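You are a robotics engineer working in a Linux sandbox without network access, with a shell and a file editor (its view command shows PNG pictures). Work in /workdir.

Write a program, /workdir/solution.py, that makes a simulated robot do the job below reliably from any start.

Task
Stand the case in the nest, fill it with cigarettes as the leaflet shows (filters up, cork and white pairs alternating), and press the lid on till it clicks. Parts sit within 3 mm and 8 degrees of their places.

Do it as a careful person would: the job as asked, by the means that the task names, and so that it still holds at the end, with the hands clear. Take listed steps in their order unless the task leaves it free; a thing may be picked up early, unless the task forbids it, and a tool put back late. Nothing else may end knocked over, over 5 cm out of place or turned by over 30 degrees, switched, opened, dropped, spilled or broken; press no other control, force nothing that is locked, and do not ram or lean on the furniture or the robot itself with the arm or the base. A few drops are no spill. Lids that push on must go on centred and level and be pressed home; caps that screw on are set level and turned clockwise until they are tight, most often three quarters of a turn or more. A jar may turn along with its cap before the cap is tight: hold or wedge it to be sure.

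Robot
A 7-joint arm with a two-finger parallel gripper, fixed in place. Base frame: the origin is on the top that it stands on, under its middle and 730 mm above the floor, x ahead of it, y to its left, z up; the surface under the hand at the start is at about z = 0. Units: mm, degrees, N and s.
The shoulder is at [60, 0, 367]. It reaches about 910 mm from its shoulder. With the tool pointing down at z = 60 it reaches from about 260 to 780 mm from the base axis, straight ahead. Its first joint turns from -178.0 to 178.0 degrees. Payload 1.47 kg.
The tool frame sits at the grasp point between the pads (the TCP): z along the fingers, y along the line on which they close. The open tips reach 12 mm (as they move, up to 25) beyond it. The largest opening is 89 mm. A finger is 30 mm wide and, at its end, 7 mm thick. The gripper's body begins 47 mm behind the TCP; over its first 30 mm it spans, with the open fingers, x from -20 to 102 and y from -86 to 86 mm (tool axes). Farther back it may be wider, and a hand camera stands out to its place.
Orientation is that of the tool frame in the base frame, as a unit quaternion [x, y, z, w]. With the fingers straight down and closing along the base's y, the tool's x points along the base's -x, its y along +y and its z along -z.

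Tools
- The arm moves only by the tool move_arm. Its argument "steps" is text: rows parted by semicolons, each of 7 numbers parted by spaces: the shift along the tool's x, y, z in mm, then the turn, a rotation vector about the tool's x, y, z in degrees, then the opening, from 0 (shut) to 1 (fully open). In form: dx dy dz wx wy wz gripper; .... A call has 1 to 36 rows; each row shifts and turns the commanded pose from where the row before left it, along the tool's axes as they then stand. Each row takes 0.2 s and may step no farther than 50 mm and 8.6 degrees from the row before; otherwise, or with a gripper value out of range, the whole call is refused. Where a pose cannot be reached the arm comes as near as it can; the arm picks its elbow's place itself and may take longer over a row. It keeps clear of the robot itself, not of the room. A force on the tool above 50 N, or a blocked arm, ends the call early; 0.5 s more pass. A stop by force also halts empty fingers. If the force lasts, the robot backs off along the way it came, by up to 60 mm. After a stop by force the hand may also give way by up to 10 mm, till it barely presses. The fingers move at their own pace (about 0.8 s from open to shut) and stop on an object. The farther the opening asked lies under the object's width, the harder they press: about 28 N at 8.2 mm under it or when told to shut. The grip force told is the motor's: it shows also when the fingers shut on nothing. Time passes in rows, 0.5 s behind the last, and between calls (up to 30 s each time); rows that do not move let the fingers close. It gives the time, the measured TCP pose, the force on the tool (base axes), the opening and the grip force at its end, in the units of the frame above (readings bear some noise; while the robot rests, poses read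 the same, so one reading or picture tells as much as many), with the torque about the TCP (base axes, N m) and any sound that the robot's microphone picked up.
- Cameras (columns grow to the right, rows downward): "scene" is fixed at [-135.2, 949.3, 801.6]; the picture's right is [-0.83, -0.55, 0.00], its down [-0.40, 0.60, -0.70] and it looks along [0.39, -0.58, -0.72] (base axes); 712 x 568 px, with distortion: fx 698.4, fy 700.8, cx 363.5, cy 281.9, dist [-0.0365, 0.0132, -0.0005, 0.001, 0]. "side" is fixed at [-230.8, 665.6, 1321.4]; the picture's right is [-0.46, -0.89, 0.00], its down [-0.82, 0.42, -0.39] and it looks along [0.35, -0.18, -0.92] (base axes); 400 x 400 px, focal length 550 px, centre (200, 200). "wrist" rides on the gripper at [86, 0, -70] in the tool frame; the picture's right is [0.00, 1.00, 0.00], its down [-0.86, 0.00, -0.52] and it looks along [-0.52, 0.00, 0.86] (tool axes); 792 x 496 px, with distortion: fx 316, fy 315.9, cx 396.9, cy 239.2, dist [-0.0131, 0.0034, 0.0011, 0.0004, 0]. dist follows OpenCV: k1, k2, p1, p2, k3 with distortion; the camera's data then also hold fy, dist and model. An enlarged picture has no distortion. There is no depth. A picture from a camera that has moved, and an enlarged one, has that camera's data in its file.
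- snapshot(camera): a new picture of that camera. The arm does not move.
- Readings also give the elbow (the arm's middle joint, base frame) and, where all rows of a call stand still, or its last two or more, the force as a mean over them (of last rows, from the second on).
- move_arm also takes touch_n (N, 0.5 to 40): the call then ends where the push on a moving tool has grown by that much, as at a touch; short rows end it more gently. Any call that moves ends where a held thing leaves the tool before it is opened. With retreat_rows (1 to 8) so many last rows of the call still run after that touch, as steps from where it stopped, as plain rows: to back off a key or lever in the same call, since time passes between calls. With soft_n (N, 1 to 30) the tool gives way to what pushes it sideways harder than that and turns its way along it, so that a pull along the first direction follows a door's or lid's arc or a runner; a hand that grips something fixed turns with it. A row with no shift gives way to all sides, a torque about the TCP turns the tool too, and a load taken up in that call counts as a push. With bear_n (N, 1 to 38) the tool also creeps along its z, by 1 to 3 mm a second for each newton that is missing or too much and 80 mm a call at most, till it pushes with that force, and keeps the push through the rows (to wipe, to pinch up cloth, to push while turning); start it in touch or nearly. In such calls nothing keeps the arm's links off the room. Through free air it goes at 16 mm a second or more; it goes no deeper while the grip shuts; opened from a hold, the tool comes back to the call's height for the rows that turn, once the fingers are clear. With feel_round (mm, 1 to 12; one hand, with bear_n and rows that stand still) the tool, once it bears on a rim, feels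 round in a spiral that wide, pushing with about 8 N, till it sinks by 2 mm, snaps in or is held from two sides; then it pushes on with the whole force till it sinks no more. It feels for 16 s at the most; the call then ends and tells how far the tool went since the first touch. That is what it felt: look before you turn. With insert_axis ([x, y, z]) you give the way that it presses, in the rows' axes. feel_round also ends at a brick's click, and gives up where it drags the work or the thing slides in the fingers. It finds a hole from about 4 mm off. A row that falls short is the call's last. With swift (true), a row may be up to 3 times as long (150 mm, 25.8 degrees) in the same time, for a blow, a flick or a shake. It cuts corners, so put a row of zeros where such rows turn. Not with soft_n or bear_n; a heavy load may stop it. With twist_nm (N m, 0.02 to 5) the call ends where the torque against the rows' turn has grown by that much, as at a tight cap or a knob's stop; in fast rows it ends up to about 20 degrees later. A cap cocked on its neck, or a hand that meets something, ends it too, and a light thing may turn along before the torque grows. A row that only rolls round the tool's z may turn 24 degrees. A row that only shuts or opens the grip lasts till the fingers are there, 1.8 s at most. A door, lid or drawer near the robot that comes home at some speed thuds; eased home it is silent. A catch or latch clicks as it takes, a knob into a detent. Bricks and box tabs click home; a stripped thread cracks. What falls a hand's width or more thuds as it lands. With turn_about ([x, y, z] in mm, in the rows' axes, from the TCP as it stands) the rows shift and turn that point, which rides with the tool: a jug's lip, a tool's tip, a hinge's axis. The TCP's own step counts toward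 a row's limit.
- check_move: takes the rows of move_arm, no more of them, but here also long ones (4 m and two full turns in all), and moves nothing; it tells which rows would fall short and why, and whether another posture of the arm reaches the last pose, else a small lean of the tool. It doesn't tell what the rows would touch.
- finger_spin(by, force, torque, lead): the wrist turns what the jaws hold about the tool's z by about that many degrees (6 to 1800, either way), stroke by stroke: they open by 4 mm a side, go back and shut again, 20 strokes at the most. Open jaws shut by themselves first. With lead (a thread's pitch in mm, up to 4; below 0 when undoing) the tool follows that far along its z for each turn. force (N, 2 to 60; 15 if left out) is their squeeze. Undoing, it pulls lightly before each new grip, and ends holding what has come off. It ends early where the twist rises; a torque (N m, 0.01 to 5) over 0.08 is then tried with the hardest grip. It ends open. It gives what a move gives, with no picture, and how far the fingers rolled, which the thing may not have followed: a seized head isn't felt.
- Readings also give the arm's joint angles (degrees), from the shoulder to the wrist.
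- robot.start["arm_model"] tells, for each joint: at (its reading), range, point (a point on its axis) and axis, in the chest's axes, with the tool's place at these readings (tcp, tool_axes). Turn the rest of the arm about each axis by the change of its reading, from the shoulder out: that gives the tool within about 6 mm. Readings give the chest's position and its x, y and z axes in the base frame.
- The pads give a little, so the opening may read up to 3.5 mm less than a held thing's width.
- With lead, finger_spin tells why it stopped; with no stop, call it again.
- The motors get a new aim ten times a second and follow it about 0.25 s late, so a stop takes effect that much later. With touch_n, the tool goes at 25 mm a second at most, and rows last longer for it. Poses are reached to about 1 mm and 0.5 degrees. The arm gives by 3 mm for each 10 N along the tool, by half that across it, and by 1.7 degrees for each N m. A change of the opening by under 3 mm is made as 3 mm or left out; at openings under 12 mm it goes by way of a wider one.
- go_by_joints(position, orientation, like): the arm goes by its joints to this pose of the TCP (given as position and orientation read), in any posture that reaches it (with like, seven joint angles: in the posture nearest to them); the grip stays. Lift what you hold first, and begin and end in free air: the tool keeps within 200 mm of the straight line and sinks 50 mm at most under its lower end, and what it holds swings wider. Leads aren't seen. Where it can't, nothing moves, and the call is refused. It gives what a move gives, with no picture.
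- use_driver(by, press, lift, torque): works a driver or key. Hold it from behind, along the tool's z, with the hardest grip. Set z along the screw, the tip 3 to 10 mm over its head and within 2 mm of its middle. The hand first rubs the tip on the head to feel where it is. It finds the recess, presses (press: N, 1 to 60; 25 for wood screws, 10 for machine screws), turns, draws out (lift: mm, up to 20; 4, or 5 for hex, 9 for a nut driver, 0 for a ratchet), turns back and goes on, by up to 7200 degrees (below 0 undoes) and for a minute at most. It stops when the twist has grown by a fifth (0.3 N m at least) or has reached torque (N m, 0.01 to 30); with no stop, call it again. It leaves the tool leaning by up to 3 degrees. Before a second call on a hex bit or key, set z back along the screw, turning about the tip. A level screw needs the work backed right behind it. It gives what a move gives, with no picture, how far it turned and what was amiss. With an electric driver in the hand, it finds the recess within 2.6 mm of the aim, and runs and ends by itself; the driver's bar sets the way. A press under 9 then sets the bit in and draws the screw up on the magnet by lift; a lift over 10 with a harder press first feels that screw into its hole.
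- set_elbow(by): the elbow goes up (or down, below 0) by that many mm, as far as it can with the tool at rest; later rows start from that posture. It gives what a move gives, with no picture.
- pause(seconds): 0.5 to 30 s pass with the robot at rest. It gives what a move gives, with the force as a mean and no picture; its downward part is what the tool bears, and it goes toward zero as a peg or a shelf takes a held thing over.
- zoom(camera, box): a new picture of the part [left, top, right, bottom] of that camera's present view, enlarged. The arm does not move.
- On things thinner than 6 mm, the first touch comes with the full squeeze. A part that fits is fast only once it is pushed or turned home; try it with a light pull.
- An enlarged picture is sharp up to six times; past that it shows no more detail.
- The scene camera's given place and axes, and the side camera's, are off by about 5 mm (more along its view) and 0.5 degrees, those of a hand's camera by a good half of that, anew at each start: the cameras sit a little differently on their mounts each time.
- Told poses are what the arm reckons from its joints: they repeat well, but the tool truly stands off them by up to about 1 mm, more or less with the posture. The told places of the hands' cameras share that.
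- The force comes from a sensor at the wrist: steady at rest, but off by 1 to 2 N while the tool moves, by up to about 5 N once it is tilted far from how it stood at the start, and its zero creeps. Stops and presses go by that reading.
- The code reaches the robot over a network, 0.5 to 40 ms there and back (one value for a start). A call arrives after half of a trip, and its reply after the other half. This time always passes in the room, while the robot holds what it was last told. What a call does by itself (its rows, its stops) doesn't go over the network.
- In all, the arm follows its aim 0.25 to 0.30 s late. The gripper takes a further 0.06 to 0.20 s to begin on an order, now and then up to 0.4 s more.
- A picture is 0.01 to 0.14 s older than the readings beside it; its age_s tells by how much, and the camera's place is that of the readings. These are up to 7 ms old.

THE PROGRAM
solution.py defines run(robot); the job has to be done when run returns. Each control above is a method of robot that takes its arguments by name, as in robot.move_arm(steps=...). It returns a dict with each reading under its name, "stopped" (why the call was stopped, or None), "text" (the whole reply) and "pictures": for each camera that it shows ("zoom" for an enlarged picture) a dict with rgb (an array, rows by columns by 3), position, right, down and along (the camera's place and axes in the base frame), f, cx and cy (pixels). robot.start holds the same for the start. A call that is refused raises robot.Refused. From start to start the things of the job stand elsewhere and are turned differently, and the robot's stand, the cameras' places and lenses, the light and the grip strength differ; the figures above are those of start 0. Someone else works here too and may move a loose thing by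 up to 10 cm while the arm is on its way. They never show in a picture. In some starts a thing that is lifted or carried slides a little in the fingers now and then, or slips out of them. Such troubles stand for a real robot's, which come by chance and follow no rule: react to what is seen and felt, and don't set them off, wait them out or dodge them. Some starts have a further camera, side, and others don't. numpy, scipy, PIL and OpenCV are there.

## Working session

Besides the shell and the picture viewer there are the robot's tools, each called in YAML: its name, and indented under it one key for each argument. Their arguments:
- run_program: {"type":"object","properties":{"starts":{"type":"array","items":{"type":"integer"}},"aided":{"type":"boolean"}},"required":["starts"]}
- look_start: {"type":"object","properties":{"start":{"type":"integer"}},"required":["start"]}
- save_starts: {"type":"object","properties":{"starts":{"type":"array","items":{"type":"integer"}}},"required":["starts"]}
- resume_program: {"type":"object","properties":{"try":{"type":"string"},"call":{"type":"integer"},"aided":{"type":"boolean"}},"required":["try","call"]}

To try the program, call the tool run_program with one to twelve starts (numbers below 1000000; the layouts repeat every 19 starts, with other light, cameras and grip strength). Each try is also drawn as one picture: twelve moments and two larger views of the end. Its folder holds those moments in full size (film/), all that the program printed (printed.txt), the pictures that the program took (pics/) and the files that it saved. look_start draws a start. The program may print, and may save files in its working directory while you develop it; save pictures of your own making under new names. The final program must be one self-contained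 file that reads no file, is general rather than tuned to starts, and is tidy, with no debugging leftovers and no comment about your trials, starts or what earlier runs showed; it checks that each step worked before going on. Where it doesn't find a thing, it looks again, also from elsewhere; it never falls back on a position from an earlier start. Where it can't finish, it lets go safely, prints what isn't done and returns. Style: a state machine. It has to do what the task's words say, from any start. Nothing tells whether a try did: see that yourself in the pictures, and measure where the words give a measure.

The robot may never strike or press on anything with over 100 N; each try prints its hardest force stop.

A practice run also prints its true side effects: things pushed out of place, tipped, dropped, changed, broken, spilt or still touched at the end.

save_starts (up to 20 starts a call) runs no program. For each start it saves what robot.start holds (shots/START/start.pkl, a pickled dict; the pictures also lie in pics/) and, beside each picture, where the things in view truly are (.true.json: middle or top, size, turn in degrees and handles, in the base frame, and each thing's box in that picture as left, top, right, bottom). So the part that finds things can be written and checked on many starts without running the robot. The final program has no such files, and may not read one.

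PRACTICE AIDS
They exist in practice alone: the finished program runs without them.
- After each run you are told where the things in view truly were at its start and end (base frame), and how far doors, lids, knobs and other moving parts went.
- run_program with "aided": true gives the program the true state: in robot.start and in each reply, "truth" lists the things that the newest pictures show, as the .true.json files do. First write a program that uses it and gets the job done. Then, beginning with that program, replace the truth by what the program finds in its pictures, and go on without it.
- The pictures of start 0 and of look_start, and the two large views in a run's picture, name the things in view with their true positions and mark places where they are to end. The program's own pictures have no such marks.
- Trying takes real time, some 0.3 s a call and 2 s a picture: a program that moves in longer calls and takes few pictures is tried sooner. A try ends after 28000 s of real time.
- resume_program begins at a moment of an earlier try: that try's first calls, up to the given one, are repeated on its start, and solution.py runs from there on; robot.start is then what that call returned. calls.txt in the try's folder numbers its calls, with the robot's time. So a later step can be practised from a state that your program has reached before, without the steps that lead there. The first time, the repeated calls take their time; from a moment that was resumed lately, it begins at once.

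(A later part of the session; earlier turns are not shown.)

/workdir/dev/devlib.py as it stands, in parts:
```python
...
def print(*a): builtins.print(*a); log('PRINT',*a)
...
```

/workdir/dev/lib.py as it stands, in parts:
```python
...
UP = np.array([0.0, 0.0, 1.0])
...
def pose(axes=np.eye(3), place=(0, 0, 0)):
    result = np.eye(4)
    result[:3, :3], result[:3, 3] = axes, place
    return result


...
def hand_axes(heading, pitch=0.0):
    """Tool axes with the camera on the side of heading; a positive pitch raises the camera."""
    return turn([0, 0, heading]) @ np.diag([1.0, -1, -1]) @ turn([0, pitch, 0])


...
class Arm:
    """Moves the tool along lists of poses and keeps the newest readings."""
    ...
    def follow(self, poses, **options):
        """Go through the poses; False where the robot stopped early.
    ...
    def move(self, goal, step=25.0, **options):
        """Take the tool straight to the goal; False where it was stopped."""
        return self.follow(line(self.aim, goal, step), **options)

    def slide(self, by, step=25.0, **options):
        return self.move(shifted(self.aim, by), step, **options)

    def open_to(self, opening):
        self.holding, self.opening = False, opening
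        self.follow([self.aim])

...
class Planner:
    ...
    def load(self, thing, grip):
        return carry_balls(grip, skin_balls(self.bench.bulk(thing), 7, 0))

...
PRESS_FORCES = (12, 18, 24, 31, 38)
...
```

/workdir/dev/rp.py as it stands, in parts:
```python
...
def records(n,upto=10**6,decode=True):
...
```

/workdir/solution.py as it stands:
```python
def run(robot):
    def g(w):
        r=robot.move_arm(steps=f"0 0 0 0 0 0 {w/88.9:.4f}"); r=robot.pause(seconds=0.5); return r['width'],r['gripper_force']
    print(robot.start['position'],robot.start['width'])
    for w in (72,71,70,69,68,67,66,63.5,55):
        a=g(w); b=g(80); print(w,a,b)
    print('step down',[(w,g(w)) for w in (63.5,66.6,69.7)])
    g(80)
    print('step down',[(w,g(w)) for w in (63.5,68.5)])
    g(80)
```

View /tmp/g.png

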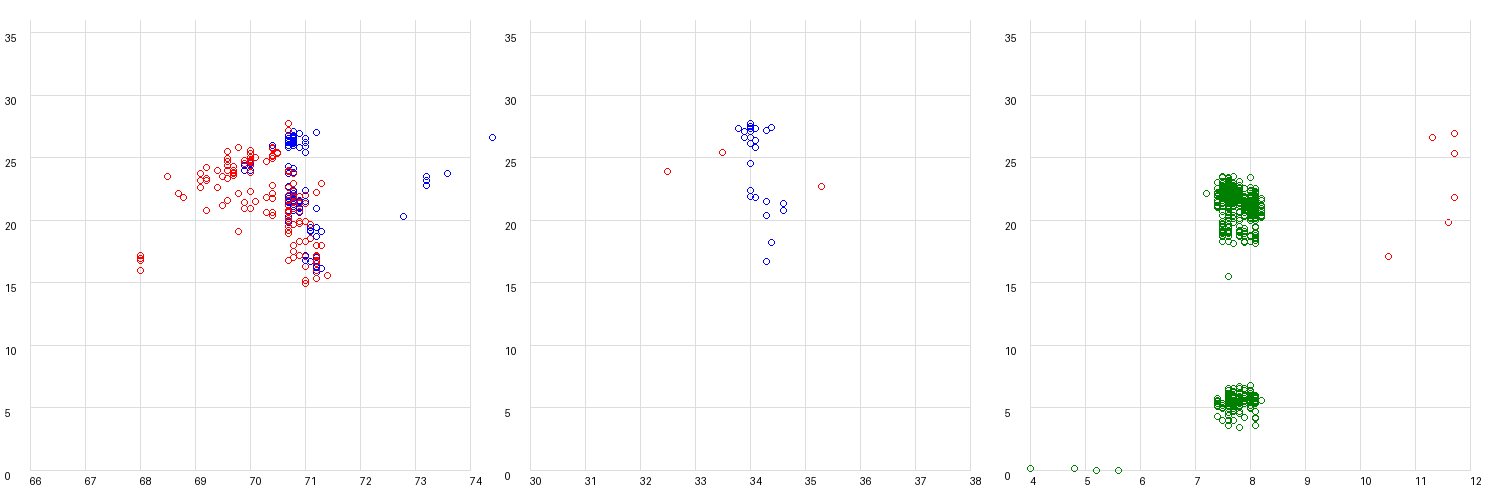

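```bash
cd /workdir/dev && cat lib.py > ../solution.py && cat >> ../solution.py <<'E'

def run(robot):
    import pickle
    np.set_printoptions(precision=1,suppress=True)
    first=pickle.load(open('/workdir/runs/033_start46734/rec.pkl','rb'))[2]
    robot.start.setdefault('arm_model',first['arm_model']); robot.start.setdefault('stopped',None)
    a=Arm(robot); a.opening=63.5
    def show(tag):
        T=robot.snapshot(camera='scene').get('truth') or []; T=T['things'] if isinstance(T,dict) else T
        print(tag,a.tool[:3,3],a.width,a.force,a.clicks,(a.stopped or '')[17:70],[(t['centre'],t['tilt']) for t in T if t['name'] in('case lid','cigarette case')])
        return [t for t in T if t['name']=='case lid'][0]
    show('start')
    a.open_to(88); a.slide(-a.tool[:3,2]*55); a.slide(UP*60); t=show('open')
    a.opening=0; a.move(pose(hand_axes(115),np.array(t['centre'])+UP*(24+25+40)),40); a.slide(-UP*25); a.slide(-UP*22,2.5,touch_n=4); show('touch')
    for f in PRESS_FORCES:
        a.follow([a.aim]*8,bear_n=f); show(f)
        if a.clicks: break
    a.slide(UP*50); show('end')
E
```

```text
(no output)
```

resume_program:
  try: "033_start46734"
  call: 304
  aided: true

```text
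start 46734: the program ran to its end; ended at 496 s after 21 calls; force stops 0; side effects: none; picture: runs/035_start46734/film.png
truly, at the start (base frame, mm): packing nest middle [227.0, 472.0, 18.0], turned 25.0 degrees; cigarette case middle [378.0, 184.0, 43.0], turned -12.0 degrees; cork-tipped cigarette middle [225.0, 730.0, 61.0], turned 90.0 degrees; cork-tipped cigarette middle [225.0, 675.0, 61.0], turned 90.0 degrees; cork-tipped cigarette middle [225.0, 620.0, 61.0], turned 90.0 degrees; cork-tipped cigarette middle [305.0, 730.0, 61.0], turned 90.0 degrees; cork-tipped cigarette middle [305.0, 675.0, 61.0], turned 90.0 degrees; cork-tipped cigarette middle [305.0, 620.0, 61.0], turned 90.0 degrees; white-tipped cigarette middle [301.0, 263.0, 61.0], turned 98.0 degrees; white-tipped cigarette middle [308.0, 214.0, 61.0], turned 98.0 degrees; white-tipped cigarette middle [316.0, 164.0, 61.0], turned 98.0 degrees; white-tipped cigarette middle [323.0, 115.0, 61.0], turned 98.0 degrees; case lid middle [378.0, 281.0, 23.0], turned -156.0 degrees; filter flannel middle [375.0, -53.0, 20.0], its own corners [[363.0, -58.0, 1.0], [298.0, -140.0, 10.0], [328.0, -141.0, 41.0], [498.0, 9.0, 1.0]], 26% lying open; white tip stand middle [272.0, 183.0, 23.0], turned -82.0 degrees; case leaflet middle [532.0, 523.0, 133.0], turned -91.0 degrees
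truly, at the end (base frame, mm): packing nest middle [227.0, 472.0, 18.0], turned 25.0 degrees; cigarette case middle [227.0, 472.0, 50.0], turned 26.0 degrees; case lid middle [231.0, 475.0, 104.0], turned 26.0 degrees; cork tip stand middle [265.0, 675.0, 23.0], turned -90.0 degrees; case leaflet middle [532.0, 523.0, 133.0], turned -91.0 degrees; white tip stand middle [272.0, 183.0, 23.0], turned -82.0 degrees; muslin middle [263.0, 890.0, 22.0], its own corners [[270.0, 926.0, 1.0], [363.0, 922.0, 20.0], [199.0, 890.0, 42.0], [129.0, 906.0, 5.0]], 20% lying open
start [213.  497.3 138.5] 70.5 [ 2.1 -0.1  8.7] 0  [([225.0, 473.0, 52.0], 3), ([223.0, 475.0, 109.0], 4)]
open [196.  526.4 237.9] 88.0 [-0.3  0.3  0.8] 0  [([227.0, 472.0, 50.0], 0), ([230.0, 473.0, 106.0], 6)]
touch [230.3 473.9 153.8] 0.0 [0.5 0.4 1.8] 0  the force on the tool changed by as much as was aske [([227.0, 472.0, 50.0], 0), ([229.0, 473.0, 105.0], 7)]
12 [231.3 475.1 151.9] 0.0 [ 0.4 -1.3 11.6] 0  [([227.0, 472.0, 50.0], 0), ([230.0, 474.0, 104.0], 8)]
18 [231.6 475.8 150.9] 0.0 [-1.5 -3.6 18.4] 0  [([227.0, 473.0, 50.0], 0), ([230.0, 475.0, 103.0], 9)]
24 [231.6 476.2 150.7] 0.0 [-1.6 -5.1 23.6] 0  [([227.0, 473.0, 50.0], 0), ([230.0, 475.0, 103.0], 9)]
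31 [231.7 477.3 150.7] 0.0 [-2.9 -8.8 31.8] 0  [([227.0, 473.0, 50.0], 1), ([230.0, 476.0, 103.0], 9)]
38 [231.8 477.7 150.6] 0.0 [ -3.3 -10.5  37.4] 0  [([227.0, 474.0, 50.0], 1), ([230.0, 477.0, 103.0], 9)]
end [230.4 472.7 179.7] 0.0 [-0.1  0.5  0.5] 0  [([227.0, 472.0, 50.0], 0), ([231.0, 475.0, 104.0], 10)]
```

```bash
cd /workdir/dev && cat > x_grip.py <<'E'
import pickle,sys
sys.path.insert(0,'/workdir/dev')
ASK=68
def run(robot):
    R=[]
    with open('/workdir/runs/033_start46734/rec.pkl','rb') as f:
        while len(R)<304: R.append(pickle.load(f)[:2])
    for i in range(291,304):
        n,k=R[i]
        if n=='zoom': continue
        if 'steps' in k: k['steps']=k['steps'].replace('0.7143',f'{ASK/88.9:.4f}')
        r=getattr(robot,n)(**k); print(i,r['position'],r['width'],r['gripper_force'],r['contact_force'],(r['stopped'] or '')[:20])
    T=robot.snapshot(camera='scene').get('truth') or []; T=T['things'] if isinstance(T,dict) else T
    print([(t['centre'],t['tilt'],t.get('size')) for t in T if t['name'] in('case lid','cigarette case')])
E
cp x_grip.py ../solution.py
```

```text
(no output)
```

resume_program:
  try: "033_start46734"
  call: 290
  aided: true

```text
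start 46734: the program ran to its end; ended at 455 s after 10 calls; force stops 0; side effects: wj case lid is still touched; picture: runs/036_start46734/film.png
truly, at the start (base frame, mm): packing nest middle [227.0, 472.0, 18.0], turned 25.0 degrees; cigarette case middle [378.0, 184.0, 43.0], turned -12.0 degrees; cork-tipped cigarette middle [225.0, 730.0, 61.0], turned 90.0 degrees; cork-tipped cigarette middle [225.0, 675.0, 61.0], turned 90.0 degrees; cork-tipped cigarette middle [225.0, 620.0, 61.0], turned 90.0 degrees; cork-tipped cigarette middle [305.0, 730.0, 61.0], turned 90.0 degrees; cork-tipped cigarette middle [305.0, 675.0, 61.0], turned 90.0 degrees; cork-tipped cigarette middle [305.0, 620.0, 61.0], turned 90.0 degrees; white-tipped cigarette middle [301.0, 263.0, 61.0], turned 98.0 degrees; white-tipped cigarette middle [308.0, 214.0, 61.0], turned 98.0 degrees; white-tipped cigarette middle [316.0, 164.0, 61.0], turned 98.0 degrees; white-tipped cigarette middle [323.0, 115.0, 61.0], turned 98.0 degrees; case lid middle [378.0, 281.0, 23.0], turned -156.0 degrees; filter flannel middle [375.0, -53.0, 20.0], its own corners [[363.0, -58.0, 1.0], [298.0, -140.0, 10.0], [328.0, -141.0, 41.0], [498.0, 9.0, 1.0]], 26% lying open; white tip stand middle [272.0, 183.0, 23.0], turned -82.0 degrees; case leaflet middle [532.0, 523.0, 133.0], turned -91.0 degrees
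truly, at the end (base frame, mm): packing nest middle [227.0, 472.0, 18.0], turned 25.0 degrees; cigarette case middle [227.0, 473.0, 50.0], turned 25.0 degrees; case lid middle [227.0, 473.0, 99.0], turned 25.0 degrees; cork tip stand middle [265.0, 675.0, 23.0], turned -90.0 degrees; case leaflet middle [532.0, 523.0, 133.0], turned -91.0 degrees; white tip stand middle [272.0, 183.0, 23.0], turned -82.0 degrees; muslin middle [263.0, 890.0, 22.0], its own corners [[270.0, 926.0, 1.0], [363.0, 922.0, 20.0], [199.0, 890.0, 42.0], [129.0, 906.0, 5.0]], 20% lying open
291 [369.2, 309.7, 46.2] 71.2 13.6 [-0.3, 0.7, 1.0] 
292 [369.7, 309.9, 96.7] 71.2 13.7 [-0.1, 0.4, 0.4] 
293 [219.3, 493.4, 208.6] 71.2 13.9 [-0.3, 0.2, 0.6] 
294 [219.4, 493.5, 209.0] 71.2 13.5 [-0.5, 0.4, 0.8] 
297 [218.1, 493.9, 208.7] 71.2 13.9 [-0.2, 0.4, 0.7] 
298 [218.1, 494.0, 182.9] 71.2 13.3 [-0.3, 0.4, 1.0] 
301 [218.8, 494.4, 183.3] 71.2 14.2 [-0.3, 0.6, 0.9] 
302 [217.7, 494.5, 129.7] 72.5 17.8 [0.0, 0.3, 1.8] stopped in row 18: t
303 [217.7, 494.5, 129.7] 72.5 18.0 [0.0, 0.1, 1.7] 
[([227.0, 473.0, 50.0], 0, [73.0, 35.0, 72.0]), ([227.0, 473.0, 99.0], 0, [72.0, 35.0, 48.0])]
```

```bash
cd /workdir/dev && python - <<'E'
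import pickle,numpy as np,collections
G=pickle.load(open('/tmp/grips.pkl','rb'))
D=collections.defaultdict(list)
for g in G: D[g[0]].append(g)
rows=[]
for run,v in D.items():
    c=[g[5] for g in v if g[3]<10 and g[4]>6.5]
    lid=[(g[4],g[5]) for g in v if g[2]=='lid' and g[3]>60]; case=[(g[4],g[5]) for g in v if g[2]=='case' and g[3]>60]
    if c: rows.append((np.median(c),run[:3]+run[9:],''.join('H' if x>12 else 'l' for x in c),lid[:2],case[:1]))
rows.sort()
for r in rows[::2]: print('%.1f'%r[0],*r[1:])
E
python - <<'E'
import sys; sys.path.insert(0,'/workdir/dev')
import rp
R=rp.records('033_start46734',130,decode=False)
for i in range(85,125):
    n,k,r=R[i]
    if n in('move_arm','pause'): print(i,k.get('steps','').split(' ')[-1],r['width'],r['gripper_force'],end=' | ')
E
```

```text
5.2 03232345 llllllllll [(71.2, 16.7)] [(71.2, 16.3)]
5.3 02261 lllllllllllll [(70.7, 20.8)] [(71.0, 21.5)]
5.4 02476 llllllllll [(71.2, 18.0), (70.7, 19.9)] []
5.5 02489 llllllllll [(71.4, 15.6)] []
5.6 02146 llllllllll [(70.9, 21.3), (70.9, 21.3)] [(70.9, 21.0)]
5.7 02592 llllllllll [(71.0, 17.1)] []
5.7 02147 lllllllllll [(70.8, 21.4)] [(70.8, 20.8)]
5.8 03235678 llllllllll [(70.8, 21.4), (70.4, 20.4)] [(71.2, 20.9)]
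5.9 026100 lllll [] [(71.0, 16.8)]
18.8 027105 HHHHHHHHHH [(71.2, 17.2)] [(71.2, 18.7)]
18.9 02479 HHHHHHHHHHH [(70.3, 21.8), (69.6, 21.6)] [(71.0, 22.4)]
19.4 028114 HHHHHHHHHH [(71.2, 15.3)] []
20.4 027103 HHHHHHHHHH [(71.2, 22.2), (70.7, 22.6)] [(70.7, 21.5)]
21.1 02478 HHHHHHHHHH [(69.4, 22.6)] [(71.0, 25.4)]
21.2 03124680 HHHHHHHHHH [(63.6, 0.0), (70.4, 25.1)] [(73.6, 23.7)]
21.3 02041 HHHHH [] [(69.9, 24.0)]
21.4 02038 HHHHHHHHHH [(71.0, 16.3), (71.0, 18.3)] []
21.4 03231234 HHHHHHHHHH [(70.8, 26.5)] [(70.8, 26.0)]
21.5 03123456 HHHHHHHHHH [(71.1, 19.6)] [(71.1, 19.2)]
21.7 02593 HHHHHHHHHH [(70.7, 24.0)] [(73.2, 22.8)]
21.8 03121111 HHHHHHHHHH [(70.8, 22.0)] [(70.8, 21.6)]
21.8 02594 HHHHHHHHHH [(70.8, 23.7)] []
21.9 02367 HHHHHHHHHHHH [(70.8, 22.0), (70.8, 22.3)] [(70.8, 24.1)]
21.9 03120103 HHHHHHHHHH [] [(70.7, 26.2)]
21.9 028109 HHHHHHHHHH [(70.8, 20.9), (70.0, 24.8)] []
21.9 03230001 HHHHHHHHHH [(70.7, 20.7), (70.7, 21.2)] []
21.9 02491 HHHHHHHHHH [(69.1, 22.6), (69.8, 19.1)] [(70.7, 26.4)]
21.9 028110 HHHHHHHHHH [(70.8, 21.5), (70.4, 21.7)] [(70.8, 26.6)]
21.9 03238901 HHHHHHHHHH [(69.5, 23.5), (69.5, 21.2)] [(70.8, 26.3)]
21.9 03345687 HHHHHHHHHH [(70.7, 21.6)] [(70.7, 21.9)]
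22.0 02699 HHHHHHHHHH [(70.0, 23.8)] [(70.8, 26.8)]
22.0 03341042 HHHHHHHHHH [(70.9, 21.9)] [(70.9, 21.6)]
22.0 02043 HHHHHHHHHH [(71.0, 22.0), (71.0, 21.3)] [(71.0, 21.5)]
22.0 02364 HHHHHHHHHHH [(69.1, 23.2), (70.7, 27.7)] [(73.2, 23.2)]
22.0 02584 HHHHHHHHHH [(70.8, 21.7), (70.8, 21.7)] [(70.8, 21.1)]
22.0 028111 HHHHHHHHHH [(70.5, 25.3)] []
22.0 03234567 HHHHHHHHHHH [(70.0, 25.0), (69.6, 25.5)] [(70.0, 24.7)]
22.1 02044 HHHHHHHHHH [(71.1, 18.5)] [(71.1, 16.7)]
22.1 02148 HHHHHHHHHH [(70.0, 24.6), (70.0, 20.9)] [(70.8, 26.6)]
22.1 02369 HHHHHHHHHHHH [(69.7, 24.3), (69.2, 24.2)] [(70.7, 26.4)]
22.1 02490 HHHHHHHHHHHHHH [(71.2, 16.5), (70.8, 19.6)] []
22.1 028113 HHHHHHHHHHHHH [(70.1, 25.0), (69.8, 25.8)] []
22.1 028115 HHHHHHHHHH [(70.0, 24.8)] [(71.0, 26.5)]
22.1 03340528 HHHHHHHHHH [(70.7, 19.5)] [(70.7, 21.4)]
22.1 03346220 HHHHHHHHHH [(70.8, 21.8)] [(70.8, 21.1)]
22.2 02365 HHHHHHHHHH [(69.6, 24.0), (69.6, 24.4)] [(70.8, 26.5)]
22.2 03120007 HHHHHHHHHH [(70.8, 21.7), (70.8, 23.7)] []
22.2 02150 HHHHHHHHHH [(69.4, 24.0)] [(70.7, 26.5)]
22.2 026102 HHHHHHHHHH [(69.2, 23.2)] [(70.7, 25.8)]
22.3 02583 HHHHHHHHHH [(69.2, 23.3)] [(73.2, 23.5)]
22.3 02256 HHHHHHHHHHHHHHH [(70.8, 21.9)] []
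85 0.0562 7.5 23.2 | 86 0.0562 7.5 22.8 | 89 0.0562 7.5 23.1 | 90 0.0562 7.5 23.3 | 93 0.0562 7.5 22.6 | 94 0.0562 7.5 23.2 | 95  7.5 23.3 | 96 0.2700 23.5 0.1 | 97 0.2700 23.5 0.1 | 99 0.2700 23.5 0.1 | 101 0.2700 23.5 0.1 | 102 0.2700 23.5 0.2 | 103 0.0562 7.5 22.8 | 104 0.0562 7.5 22.6 | 105 0.0562 7.5 21.9 | 106 0.0562 7.5 22.6 | 109 0.0562 7.5 22.1 | 110 0.0562 7.5 22.7 | 113 0.0562 7.5 21.8 | 114 0.0562 7.5 22.6 | 115 0.2700 23.5 0.0 | 116 0.2700 23.5 0.1 | 118 0.2700 23.5 0.1 | 120 0.2700 23.5 0.0 | 121 0.2700 23.5 0.0 | 122 0.0562 7.5 21.9 | 123 0.0562 7.5 21.8 | 124 0.0562 7.5 22.0 | 
```

```bash
cd /workdir/dev && grep -h "grip False" ../runs/*/log.txt | awk '{print $4}' | sort -n | tr '\n' ' '; cat > ../solution.py <<'E'
def run(robot):
    def g(w):
        r=robot.move_arm(steps=f"0 0 0 0 0 0 {w/88.9:.4f}"); a=(r['width'],r['gripper_force']); r=robot.pause(seconds=1.5); return a,(r['width'],r['gripper_force'])
    for w in (68,68,68,72,68,71,68,70,68,69,68,67,68,66,68,65,68):
        print(w,g(w),g(88)[1][0])
E
```

```text
4.0 4.8 5.2 5.6 63.6 68.0 68.0 68.0 68.0 
```

resume_program:
  try: "033_start46734"
  call: 290

```text
start 46734: the program ran to its end; ended at 548 s after 68 calls; force stops 0; side effects: none; picture: runs/037_start46734/film.png
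truly, at the start (base frame, mm): packing nest middle [227.0, 472.0, 18.0], turned 25.0 degrees; cigarette case middle [378.0, 184.0, 43.0], turned -12.0 degrees; cork-tipped cigarette middle [225.0, 730.0, 61.0], turned 90.0 degrees; cork-tipped cigarette middle [225.0, 675.0, 61.0], turned 90.0 degrees; cork-tipped cigarette middle [225.0, 620.0, 61.0], turned 90.0 degrees; cork-tipped cigarette middle [305.0, 730.0, 61.0], turned 90.0 degrees; cork-tipped cigarette middle [305.0, 675.0, 61.0], turned 90.0 degrees; cork-tipped cigarette middle [305.0, 620.0, 61.0], turned 90.0 degrees; white-tipped cigarette middle [301.0, 263.0, 61.0], turned 98.0 degrees; white-tipped cigarette middle [308.0, 214.0, 61.0], turned 98.0 degrees; white-tipped cigarette middle [316.0, 164.0, 61.0], turned 98.0 degrees; white-tipped cigarette middle [323.0, 115.0, 61.0], turned 98.0 degrees; case lid middle [378.0, 281.0, 23.0], turned -156.0 degrees; filter flannel middle [375.0, -53.0, 20.0], its own corners [[363.0, -58.0, 1.0], [298.0, -140.0, 10.0], [328.0, -141.0, 41.0], [498.0, 9.0, 1.0]], 26% lying open; white tip stand middle [272.0, 183.0, 23.0], turned -82.0 degrees; case leaflet middle [532.0, 523.0, 133.0], turned -91.0 degrees
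truly, at the end (base frame, mm): packing nest middle [227.0, 472.0, 18.0], turned 25.0 degrees; cigarette case middle [228.0, 472.0, 50.0], turned 25.0 degrees; cork-tipped cigarette middle [208.0, 456.0, 68.0], turned 84.0 degrees; cork-tipped cigarette middle [231.0, 466.0, 68.0], turned 85.0 degrees; cork-tipped cigarette middle [253.0, 477.0, 68.0], turned 85.0 degrees; cork-tipped cigarette middle [202.0, 466.0, 68.0], turned 84.0 degrees; cork-tipped cigarette middle [226.0, 478.0, 68.0], turned 86.0 degrees; cork-tipped cigarette middle [248.0, 489.0, 68.0], turned 84.0 degrees; white-tipped cigarette middle [214.0, 471.0, 68.0], turned 115.0 degrees; white-tipped cigarette middle [219.0, 461.0, 68.0], turned 146.0 degrees; white-tipped cigarette middle [237.0, 482.0, 68.0], turned 131.0 degrees; white-tipped cigarette middle [242.0, 472.0, 68.0], turned 130.0 degrees; case lid middle [380.0, 275.0, 23.0], turned -157.0 degrees; white tip stand middle [272.0, 183.0, 23.0], turned -82.0 degrees; case leaflet middle [532.0, 523.0, 133.0], turned -91.0 degrees; filter flannel middle [375.0, -53.0, 20.0], its own corners [[363.0, -58.0, 1.0], [298.0, -140.0, 10.0], [328.0, -141.0, 41.0], [498.0, 9.0, 1.0]], 26% lying open
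68 ((71.2, 13.6), (71.2, 13.8)) 88.0
68 ((71.2, 12.4), (71.2, 13.6)) 88.0
68 ((71.2, 13.2), (71.2, 12.4)) 88.0
72 ((72.5, 1.5), (72.5, 1.2)) 88.5
68 ((71.2, 13.6), (71.2, 14.1)) 88.0
71 ((72.0, 2.8), (72.0, 3.2)) 88.0
68 ((71.2, 14.8), (71.2, 14.6)) 88.0
70 ((71.5, 7.9), (71.5, 7.2)) 88.5
68 ((71.2, 13.6), (71.2, 14.4)) 87.5
69 ((71.5, 10.2), (71.5, 10.2)) 88.0
68 ((71.2, 13.6), (71.2, 13.8)) 88.0
67 ((71.2, 15.6), (71.2, 15.7)) 87.5
68 ((71.2, 12.7), (71.2, 12.9)) 88.0
66 ((70.8, 21.4), (70.8, 16.7)) 88.5
68 ((71.2, 13.9), (71.2, 14.1)) 87.5
65 ((69.2, 23.2), (69.5, 17.6)) 88.0
68 ((70.0, 7.9), (70.0, 7.4)) 87.5
```

```bash
cd /workdir/dev && cat > ../solution.py <<'E'
def run(robot):
    def g(w):
        r=robot.move_arm(steps=f"0 0 0 0 0 0 {w/88.9:.4f}"); a=(r['width'],r['gripper_force']); r=robot.pause(seconds=0.5); return a,(r['width'],r['gripper_force'])
    for w in (72,71,70,69,68,68,68,68,68,68,68,68,71,68,70,68,70,68,72,68):
        print(w,g(w),g(80))
E
```

```text
(no output)
```

resume_program:
  try: "033_start46734"
  call: 290

```text
start 46734: the program ran to its end; ended at 520 s after 80 calls; force stops 0; side effects: none; picture: runs/038_start46734/film.png
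truly, at the start (base frame, mm): packing nest middle [227.0, 472.0, 18.0], turned 25.0 degrees; cigarette case middle [378.0, 184.0, 43.0], turned -12.0 degrees; cork-tipped cigarette middle [225.0, 730.0, 61.0], turned 90.0 degrees; cork-tipped cigarette middle [225.0, 675.0, 61.0], turned 90.0 degrees; cork-tipped cigarette middle [225.0, 620.0, 61.0], turned 90.0 degrees; cork-tipped cigarette middle [305.0, 730.0, 61.0], turned 90.0 degrees; cork-tipped cigarette middle [305.0, 675.0, 61.0], turned 90.0 degrees; cork-tipped cigarette middle [305.0, 620.0, 61.0], turned 90.0 degrees; white-tipped cigarette middle [301.0, 263.0, 61.0], turned 98.0 degrees; white-tipped cigarette middle [308.0, 214.0, 61.0], turned 98.0 degrees; white-tipped cigarette middle [316.0, 164.0, 61.0], turned 98.0 degrees; white-tipped cigarette middle [323.0, 115.0, 61.0], turned 98.0 degrees; case lid middle [378.0, 281.0, 23.0], turned -156.0 degrees; filter flannel middle [375.0, -53.0, 20.0], its own corners [[363.0, -58.0, 1.0], [298.0, -140.0, 10.0], [328.0, -141.0, 41.0], [498.0, 9.0, 1.0]], 26% lying open; white tip stand middle [272.0, 183.0, 23.0], turned -82.0 degrees; case leaflet middle [532.0, 523.0, 133.0], turned -91.0 degrees
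truly, at the end (base frame, mm): packing nest middle [227.0, 472.0, 18.0], turned 25.0 degrees; cigarette case middle [228.0, 472.0, 50.0], turned 25.0 degrees; cork-tipped cigarette middle [208.0, 456.0, 68.0], turned 84.0 degrees; cork-tipped cigarette middle [231.0, 466.0, 68.0], turned 85.0 degrees; cork-tipped cigarette middle [253.0, 477.0, 68.0], turned 85.0 degrees; cork-tipped cigarette middle [202.0, 466.0, 68.0], turned 84.0 degrees; cork-tipped cigarette middle [226.0, 478.0, 68.0], turned 86.0 degrees; cork-tipped cigarette middle [248.0, 489.0, 68.0], turned 84.0 degrees; white-tipped cigarette middle [214.0, 471.0, 68.0], turned 115.0 degrees; white-tipped cigarette middle [219.0, 461.0, 68.0], turned 146.0 degrees; white-tipped cigarette middle [237.0, 482.0, 68.0], turned 131.0 degrees; white-tipped cigarette middle [242.0, 472.0, 68.0], turned 130.0 degrees; case lid middle [379.0, 278.0, 23.0], turned -157.0 degrees; white tip stand middle [272.0, 183.0, 23.0], turned -82.0 degrees; case leaflet middle [532.0, 523.0, 133.0], turned -91.0 degrees; filter flannel middle [375.0, -53.0, 20.0], its own corners [[363.0, -58.0, 1.0], [298.0, -140.0, 10.0], [328.0, -141.0, 41.0], [498.0, 9.0, 1.0]], 26% lying open
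72 ((72.5, 0.4), (72.5, 0.6)) ((80.5, 0.1), (80.5, 0.2))
71 ((74.8, 1.8), (71.2, 0.8)) ((80.5, 0.0), (80.5, 0.0))
70 ((70.0, 14.4), (79.5, 0.0)) ((80.0, 0.1), (80.0, 0.1))
69 ((70.0, 3.2), (70.0, 3.0)) ((80.0, 0.0), (80.0, 0.1))
68 ((70.0, 4.6), (70.0, 5.1)) ((79.5, 0.2), (79.5, 0.0))
68 ((70.0, 5.1), (70.0, 5.4)) ((79.5, 0.0), (79.5, 0.0))
68 ((70.0, 5.4), (70.0, 5.3)) ((79.5, 0.1), (79.5, 0.1))
68 ((70.0, 6.2), (70.0, 5.3)) ((79.5, 0.0), (79.5, 0.0))
68 ((70.0, 4.6), (70.0, 5.2)) ((79.5, 0.1), (79.5, 0.0))
68 ((70.0, 5.1), (70.0, 5.1)) ((79.5, 0.0), (79.5, 0.1))
68 ((70.0, 6.1), (70.0, 5.9)) ((79.5, 0.1), (79.5, 0.2))
68 ((70.0, 5.0), (70.0, 6.0)) ((79.5, 0.1), (79.5, 0.1))
71 ((70.8, 0.0), (70.8, 0.0)) ((79.5, 0.1), (79.5, 0.1))
68 ((70.0, 5.7), (70.0, 5.5)) ((79.5, 0.0), (79.5, 0.1))
70 ((70.5, 1.4), (70.5, 1.9)) ((80.5, 0.1), (80.5, 0.0))
68 ((69.5, 6.6), (69.5, 7.2)) ((80.5, 0.1), (80.5, 0.2))
70 ((70.5, 0.1), (70.5, 0.1)) ((80.5, 0.0), (80.5, 0.1))
68 ((69.5, 6.9), (69.5, 7.4)) ((80.5, 0.0), (80.5, 0.2))
72 ((72.5, 0.0), (72.5, 0.1)) ((80.5, 0.0), (80.5, 0.0))
68 ((69.5, 7.4), (69.5, 7.0)) ((80.5, 0.1), (80.5, 0.0))
```

```bash
cd /workdir/dev && ls && wc -l p[0-9]*.py && cat build.sh && cat ed.py
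```

```text
bench49.pkl
build.sh
chk.py
devlib.py
e1.py
e10.py
e2.py
e3.py
e4.py
e5.py
e6.py
e7.py
e8.py
e9.py
ed.py
ld.py
lib.py
lib_old.py
log.txt
mont.py
mv.py
old
p1_geometry.py
p2_arm.py
p3_shapes.py
p4_vision.py
p5_bench.py
p6_planner.py
p7_eyes.py
p8_job.py
par.sh
rect.py
resnap.py
rp.py
slides.py
sn.py
st.py
t_anchor.py
t_anchor2.py
t_cal.py
t_cal2.py
t_close.py
t_col.py
t_dims.py
t_e4e.py
t_end.py
t_fe.py
t_fe2.py
t_fe3.py
t_flip.py
t_fs.py
t_fs2.py
t_fs3.py
t_fs4.py
t_gf.py
t_h4.py
t_held.py
t_held2.py
t_held3.py
t_id.py
t_lg.py
t_lid.py
t_lid2.py
t_lid3.py
t_lid4.py
t_lid5.py
t_lid6.py
t_lying.py
t_marg.py
t_plan.py
t_rim.py
t_sq.py
t_st.py
t_st2.py
t_st3.py
t_stick.py
t_sug.py
t_sug2.py
t_sug3.py
t_survey.py
t_tc.py
t_util.py
t_w.py
v.py
v16
v2.py
v3.py
why.py
why2.py
why3.py
why4.py
why5.py
why6.py
why7.py
x_feel.py
x_grip.py
x_pm.py
xlib.py
z_dev.py
   179 p1_geometry.py
   199 p2_arm.py
   264 p3_shapes.py
   589 p4_vision.py
   247 p5_bench.py
   265 p6_planner.py
   249 p7_eyes.py
   363 p8_job.py
  2355 total
cd /workdir/dev; cat $(ls p[0-9]_*.py) > lib.py; cat lib.py z_dev.py > devlib.py
[ "$1" = dev ] && cp devlib.py ../solution.py
[ "$1" = final ] && cp lib.py ../solution.py
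python -c "import devlib"
def sub(f,a,b):
    s=open(f).read(); assert a in s,(f,a); open(f,'w').write(s.replace(a,b))
def cut(f,a,b,new):
    s=open(f).read(); i=s.index(a); j=s.index(b,i) if b else len(s); open(f,'w').write(s[:i]+new+s[j:])
```

```bash
cd /workdir/dev && cat p1_geometry.py p2*.py
```

```text
"""Stand a cigarette case in its nest, fill it as the leaflet shows and press the lid on.

Lengths are in mm, angles in degrees and forces in N. A pose is a 4 x 4 matrix in the base frame.
"""
import contextlib
import copy
import functools
import itertools

import cv2
import numpy as np
from scipy.spatial.transform import Rotation


class Setback(Exception):
    """A step did not work; the job looks again and tries anew."""


class Dropped(Setback):
    """The thing in the fingers is gone."""


# ---------------------------------------------------------------- geometry

UP = np.array([0.0, 0.0, 1.0])


def turn(vector):
    return cv2.Rodrigues(np.radians(np.asarray(vector, float)))[0]


def turn_vector(matrix):
    return Rotation.from_matrix(matrix).as_rotvec(degrees=True)


def turn_onto(a, b):
    """The shortest turn that takes direction a to direction b."""
    axis = np.cross(a, b)
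    sine = np.linalg.norm(axis)
    return turn(axis / max(sine, 1e-9) * np.degrees(np.arctan2(sine, a @ b)))


def pose(axes=np.eye(3), place=(0, 0, 0)):
    result = np.eye(4)
    result[:3, :3], result[:3, 3] = axes, place
    return result


def flat_pose(x, y, z, yaw):
    return pose(turn([0, 0, yaw]), (x, y, z))


def levelled(frame, height):
    """The pose stood upright, about the point that lies at that height on its z axis."""
    return flat_pose(*carry(frame, UP * height) - UP * height, bearing(frame[:3, 0]))


def shifted(frame, by):
    return pose(frame[:3, :3], frame[:3, 3] + by)


def inverse(frame):
    return pose(frame[:3, :3].T, -frame[:3, :3].T @ frame[:3, 3])


def carry(frame, points):
    return np.asarray(points, float) @ frame[:3, :3].T + frame[:3, 3]


def nudged(frame, step):
    """The pose moved by step: a shift and a turn, both along its own axes."""
    return frame @ pose(turn(step[3:]), step[:3])


def raised(frame, by):
    return shifted(frame, UP * by)


def backed(tool, by):
    return shifted(tool, -tool[:3, 2] * by)


def gap(a, b):
    """The distance and the angle between two poses."""
    return np.linalg.norm(a[:3, 3] - b[:3, 3]), np.linalg.norm(turn_vector(a[:3, :3].T @ b[:3, :3]))


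def wrap(angle):
    return (angle + 180) % 360 - 180


def bearing(vector):
    return np.degrees(np.arctan2(vector[1], vector[0]))


def level(angle):
    return np.array([np.cos(np.radians(angle)), np.sin(np.radians(angle)), 0.0])


def tilt(frame):
    return np.degrees(np.arccos(np.clip(frame[2, 2], -1, 1)))


def hand_axes(heading, pitch=0.0):
    """Tool axes with the camera on the side of heading; a positive pitch raises the camera."""
    return turn([0, 0, heading]) @ np.diag([1.0, -1, -1]) @ turn([0, pitch, 0])


def between(start, goal, share):
    twist = turn_vector(start[:3, :3].T @ goal[:3, :3])
    return pose(start[:3, :3] @ turn(twist * share), start[:3, 3] + (goal[:3, 3] - start[:3, 3]) * share)


def line(start, goal, step=40.0, step_angle=7.5):
    """Poses along the straight way from start (left out) to goal."""
    distance, angle = gap(start, goal)
    count = int(max(1, np.ceil(distance / step), np.ceil(angle / step_angle)))
    return [between(start, goal, share) for share in np.arange(1, count + 1) / count]


class Box:
    """A block between two corners, given in a frame of its own."""

    def __init__(self, low, high, frame=np.eye(4)):
        low, high = np.array(low, float), np.array(high, float)
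        self.low, self.high = np.minimum(low, high), np.maximum(low, high)
        self.frame, self.back = frame, inverse(frame)
        self.half, self.middle = (self.high - self.low) / 2, (self.high + self.low) / 2

    def at(self, frame):
        return Box(self.low, self.high, frame @ self.frame)

    def grown(self, by):
        return Box(self.low - by, self.high + by, self.frame)

    def bounds(self):
        """The lowest and the highest corner of the upright block that just holds it."""
        middle, half = carry(self.frame, self.middle), np.abs(self.frame[:3, :3]) @ self.half
        return middle - half, middle + half

    def corners(self):
        return carry(self.frame, list(itertools.product(*zip(self.low, self.high))))

    def distance(self, points):
        """How far the points are from the block; below zero inside it."""
        out = np.abs(carry(self.back, points) - self.middle) - self.half
        return np.linalg.norm(np.maximum(out, 0), axis=-1) + np.minimum(out.max(-1), 0)

    def hides(self, eye, points, slack=0.0):
        """Whether the block, shrunk by slack, lies between the eye and each point."""
        origin = carry(self.back, eye)
        rays = carry(self.back, points) - origin
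        rays[np.abs(rays) < 1e-9] = 1e-9
        a, b = (self.low + slack - origin) / rays, (self.high - slack - origin) / rays
        enter, leave = np.minimum(a, b).max(-1), np.maximum(a, b).min(-1)
        return (enter < leave) & (enter < 1) & (leave > 0)

    def faces(self, spacing):
        """For each face: points spread over it, its normal and the area that a point stands for."""
        counts = np.maximum(1, np.round(2 * self.half / spacing)).astype(int)
        for axis, side in itertools.product(range(3), (-1, 1)):
            ticks = [self.low[k] + 2 * self.half[k] * (np.arange(counts[k]) + 0.5) / counts[k] for k in range(3)]
            ticks[axis] = [self.middle[axis] + side * self.half[axis]]
            points = carry(self.frame, list(itertools.product(*ticks)))
            yield points, self.frame[:3, axis] * side, 4 * np.delete(self.half, axis).prod() / len(points)

    def skin(self, spacing):
        """Points all over the block's surface, its edges included."""
        counts = np.ceil(2 * self.half / spacing).astype(int) + 1
        grid = np.stack(np.meshgrid(*map(np.linspace, self.low, self.high, counts)), -1).reshape(-1, 3)
        return carry(self.frame, grid[((grid == self.low) | (grid == self.high)).any(1)])


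def block(x, y, z_low, z_high, at=(0, 0)):
    """An upright block of x by y about the point at."""
    return Box((at[0] - x / 2, at[1] - y / 2, z_low), (at[0] + x / 2, at[1] + y / 2, z_high))


# ---------------------------------------------------------------- the robot

FULL_OPENING = 88.9
CAMERA_MOUNT = pose(np.array([[0, 1, 0], [-0.8566, 0, -0.516], [-0.516, 0, 0.8566]]).T, (86.3, 0, -70.2))
ROBOT_STAND = [Box((-135, -152, 0), (158, 215, 101)), block(90, 90, 100, 400, at=(60, 0)),
               block(50, 50, 100, 1200, at=(-96, 160))]
HAND_BODY = [Box((-21, -52, -78), (21, 52, -47)), Box((-30, -52, -110), (30, 52, -78)),
             Box((-39, -56, -175), (39, 56, -110)), Box((-56, -18, -135), (-30, 18, -80)),
             Box((70, -20, -97), (104, 20, -56)), Box((30, -10, -130), (75, 10, -80))]
EASY_LOW = np.array([-170, -110, -170, 33, -115, -70, -168])
EASY_HIGH = np.array([170, 112, 170, 178, 115, 150, 168])


def finger_reach(opening):
    """How far the finger tips stand beyond the TCP; the fingers swing on links."""
    return np.sqrt(55.0 ** 2 - (opening / 2 - 9) ** 2) - 29.9


def finger_boxes(opening):
    pad, tip = opening / 2, finger_reach(opening)
    parts = [(15, 0, 7, 18, 0), (15, 0, 14, 40, 18), (16, 0, 27, 52, 38), (12, -12, 42, 85, 52)]
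    return [Box((-x, side * (pad + inner), tip - back), (x, side * (pad + outer), tip - front))
            for x, inner, outer, back, front in parts for side in (-1, 1)]


def hand_boxes(opening):
    return finger_boxes(opening) + HAND_BODY


def skin_balls(boxes, spacing, radius):
    """Rows of x, y, z and a radius: balls that cover the blocks' surfaces."""
    points = np.vstack([box.skin(spacing) for box in boxes])
    return np.c_[points, np.full(len(points), radius)]


def carry_balls(frame, balls):
    return np.c_[carry(frame, balls[:, :3]), balls[:, 3]]


@functools.cache
def hand_balls(opening):
    return np.vstack([skin_balls(finger_boxes(opening), 7, 0), skin_balls(HAND_BODY, 12, 5)])


class Kinematics:
    """The arm as robot.start describes it, for trying out motions before they are made."""

    def __init__(self, start):
        model = start["arm_model"]
        chest = np.array(start["chest position"])
        self.rest = np.array(model["at"])
        self.points, self.axes = np.array(model["point"]) + chest, np.array(model["axis"])
        self.tool = pose(Rotation.from_matrix(np.array(model["tool_axes"]).T).as_matrix(), model["tcp"] + chest)
        self.shoulder = self.points[0]

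    def forward(self, joints):
        """The tool's pose, and a point on each joint's axis with that axis."""
        axes, place = np.eye(3), np.zeros(3)
        points, directions = np.zeros((7, 3)), np.zeros((7, 3))
        for k, angle in enumerate(joints - self.rest):
            points[k], directions[k] = axes @ self.points[k] + place, axes @ self.axes[k]
            axes = axes @ turn(self.axes[k] * angle)
            place = points[k] - axes @ self.points[k]
        return pose(axes, place) @ self.tool, points, directions

    def solve(self, goal, joints, rounds=8):
        """Joint angles for the pose that are near the given ones; None where the arm is not at ease."""
        for _ in range(rounds):
            tool, points, axes = self.forward(joints)
            error = np.r_[(goal[:3, 3] - tool[:3, 3]) / 300, cv2.Rodrigues(goal[:3, :3] @ tool[:3, :3].T)[0][:, 0]]
            if np.linalg.norm(error) < 0.003:
                return joints if ((joints > EASY_LOW) & (joints < EASY_HIGH)).all() else None
            jacobian = np.vstack([np.cross(axes, tool[:3, 3] - points).T / 300, axes.T])
            step = jacobian.T @ np.linalg.solve(jacobian @ jacobian.T + 1e-4 * np.eye(6), error)
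            joints = joints + np.degrees(step) * min(1, 0.35 / np.abs(step).max())
        return None

    def plain_posture(self, goal):
        """Joint angles for the pose with the elbow up, or None."""
        azimuth = bearing(goal[:3, 3] - self.shoulder)
        roll = wrap(azimuth - bearing(np.cross(UP, goal[:3, 1])))
        return self.solve(goal, np.array([azimuth, 15, 0, 115, 0, 50, roll]), rounds=25)

    def links(self, joints):
        """Balls that cover the elbow, the forearm and the wrist."""
        tool, points, axes = self.forward(joints)
        forearm = points[4] - np.linspace(0, 340, 9)[:, None] * axes[4]
        wrist = carry(tool, [(0, 0, -190), (0, 0, -225), (0, 0, -260)])
        return np.c_[np.vstack([points[3], forearm, wrist]), np.r_[68, 64, 64, np.full(7, 56), 44, 50, 50]]

    def swing(self, start, goal):
        """Poses that go round the shoulder from start to goal and keep the last joint off its stop."""
        def polar(frame):
            out = frame[:3, 3] - self.shoulder
            axes = turn([0, 0, -bearing(out)]) @ frame[:3, :3]
            lean = turn_onto(-UP, axes[:, 2])
            return np.r_[bearing(out), np.hypot(*out[:2]), frame[2, 3], bearing(lean.T @ axes[:, 0]), turn_vector(lean)]

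        def part_way(s):
            azimuth, radius, height, heading, *lean = a + (b - a) * s
            place = np.r_[self.shoulder[:2], height] + level(azimuth) * radius
            return pose(turn([0, 0, azimuth]) @ turn(lean) @ hand_axes(heading), place)

        a, b = polar(start), polar(goal)
        steps = np.array([gap(part_way(s), part_way(s + 0.125)) for s in np.arange(8) / 8]).max(0) * 8
        count = int(max(1, np.ceil(steps[0] / 40), np.ceil(steps[1] / 7.5)))
        return [part_way(s) for s in np.arange(1, count + 1) / count]


class Arm:
    """Moves the tool along lists of poses and keeps the newest readings."""

    def __init__(self, robot):
        self.robot = robot
        self.kinematics = Kinematics(robot.start)
        self.clicks = 0
        self.holding = False
        self.read(robot.start)
        self.aim, self.opening = self.tool, min(self.width, FULL_OPENING)

    @property
    def frame(self):
        """The pose on which a held thing rides."""
        return self.tool

    def read(self, reply):
        self.tool = pose(Rotation.from_quat(reply["orientation"]).as_matrix(), reply["position"])
        self.joints = np.array(reply["joint angles"])
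        self.force = np.array(reply["contact_force"])
        self.width = reply["width"]
        self.stopped = reply["stopped"]
        self.clicks += any(sound in str(reply.get("heard")) for sound in ("snap", "click"))

    def rows(self, poses):
        rows = []
        for before, after in zip([self.aim] + poses, poses):
            step = inverse(before) @ after
            numbers = [*step[:3, 3], *turn_vector(step[:3, :3]), min(1, self.opening / FULL_OPENING)]
            rows.append(" ".join(f"{number:.4f}" for number in numbers))
        return "; ".join(rows)

    def follow(self, poses, **options):
        """Go through the poses; False where the robot stopped early.

        The rows count from the commanded pose, which is not told. aim estimates it: a reading in free air
        scatters round it, and after a stop it lies where the tool got."""
        while poses:
            poses = line(self.aim, poses[0], 48, 8.4) + poses[1:]
            part, poses = poses[:36], poses[36:]
            self.read(self.robot.move_arm(steps=self.rows(part), **options))
            distance, angle = gap(self.tool, part[-1])
            stopped = self.stopped or distance > 15 or angle > 4
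            free = np.linalg.norm(self.force) < 5
            if stopped or (free and (distance > 2.5 or angle > 1)):
                self.aim = self.tool
            else:
                self.aim = between(part[-1], self.tool, 0.3 * free)
            if self.holding:
                self.check_hold(stopped)
            if stopped:
                return False
        return True

    def check_hold(self, wait):
        """Raise Dropped if the fingers have closed on nothing; wait gives them the time to do so."""
        if wait:
            self.rest()
        if self.width < self.opening + 1.3:
            self.holding = False
            raise Dropped("the thing slipped out of the fingers")

    def move(self, goal, step=25.0, **options):
        """Take the tool straight to the goal; False where it was stopped."""
        return self.follow(line(self.aim, goal, step), **options)

    def slide(self, by, step=25.0, **options):
        return self.move(shifted(self.aim, by), step, **options)

    def open_to(self, opening):
        self.holding, self.opening = False, opening
        self.follow([self.aim])

    def grip(self, width, squeeze):
        """Shut the fingers on a thing of that width; False where they found something else."""
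        self.open_to(width - squeeze)
        self.holding = self.opening + squeeze / 2 < self.width < width + squeeze * 0.6
        return self.holding

    def rest(self, seconds=0.5):
        self.read(self.robot.pause(seconds=seconds))

    def untwist(self, goal, like):
        """Go by the joints to a pose in free air, and end in the posture like."""
        with contextlib.suppress(self.robot.Refused):
            self.read(self.robot.go_by_joints(position=goal[:3, 3].tolist(), like=like.tolist(),
                                              orientation=Rotation.from_matrix(goal[:3, :3]).as_quat().tolist()))
            self.aim = self.tool
```

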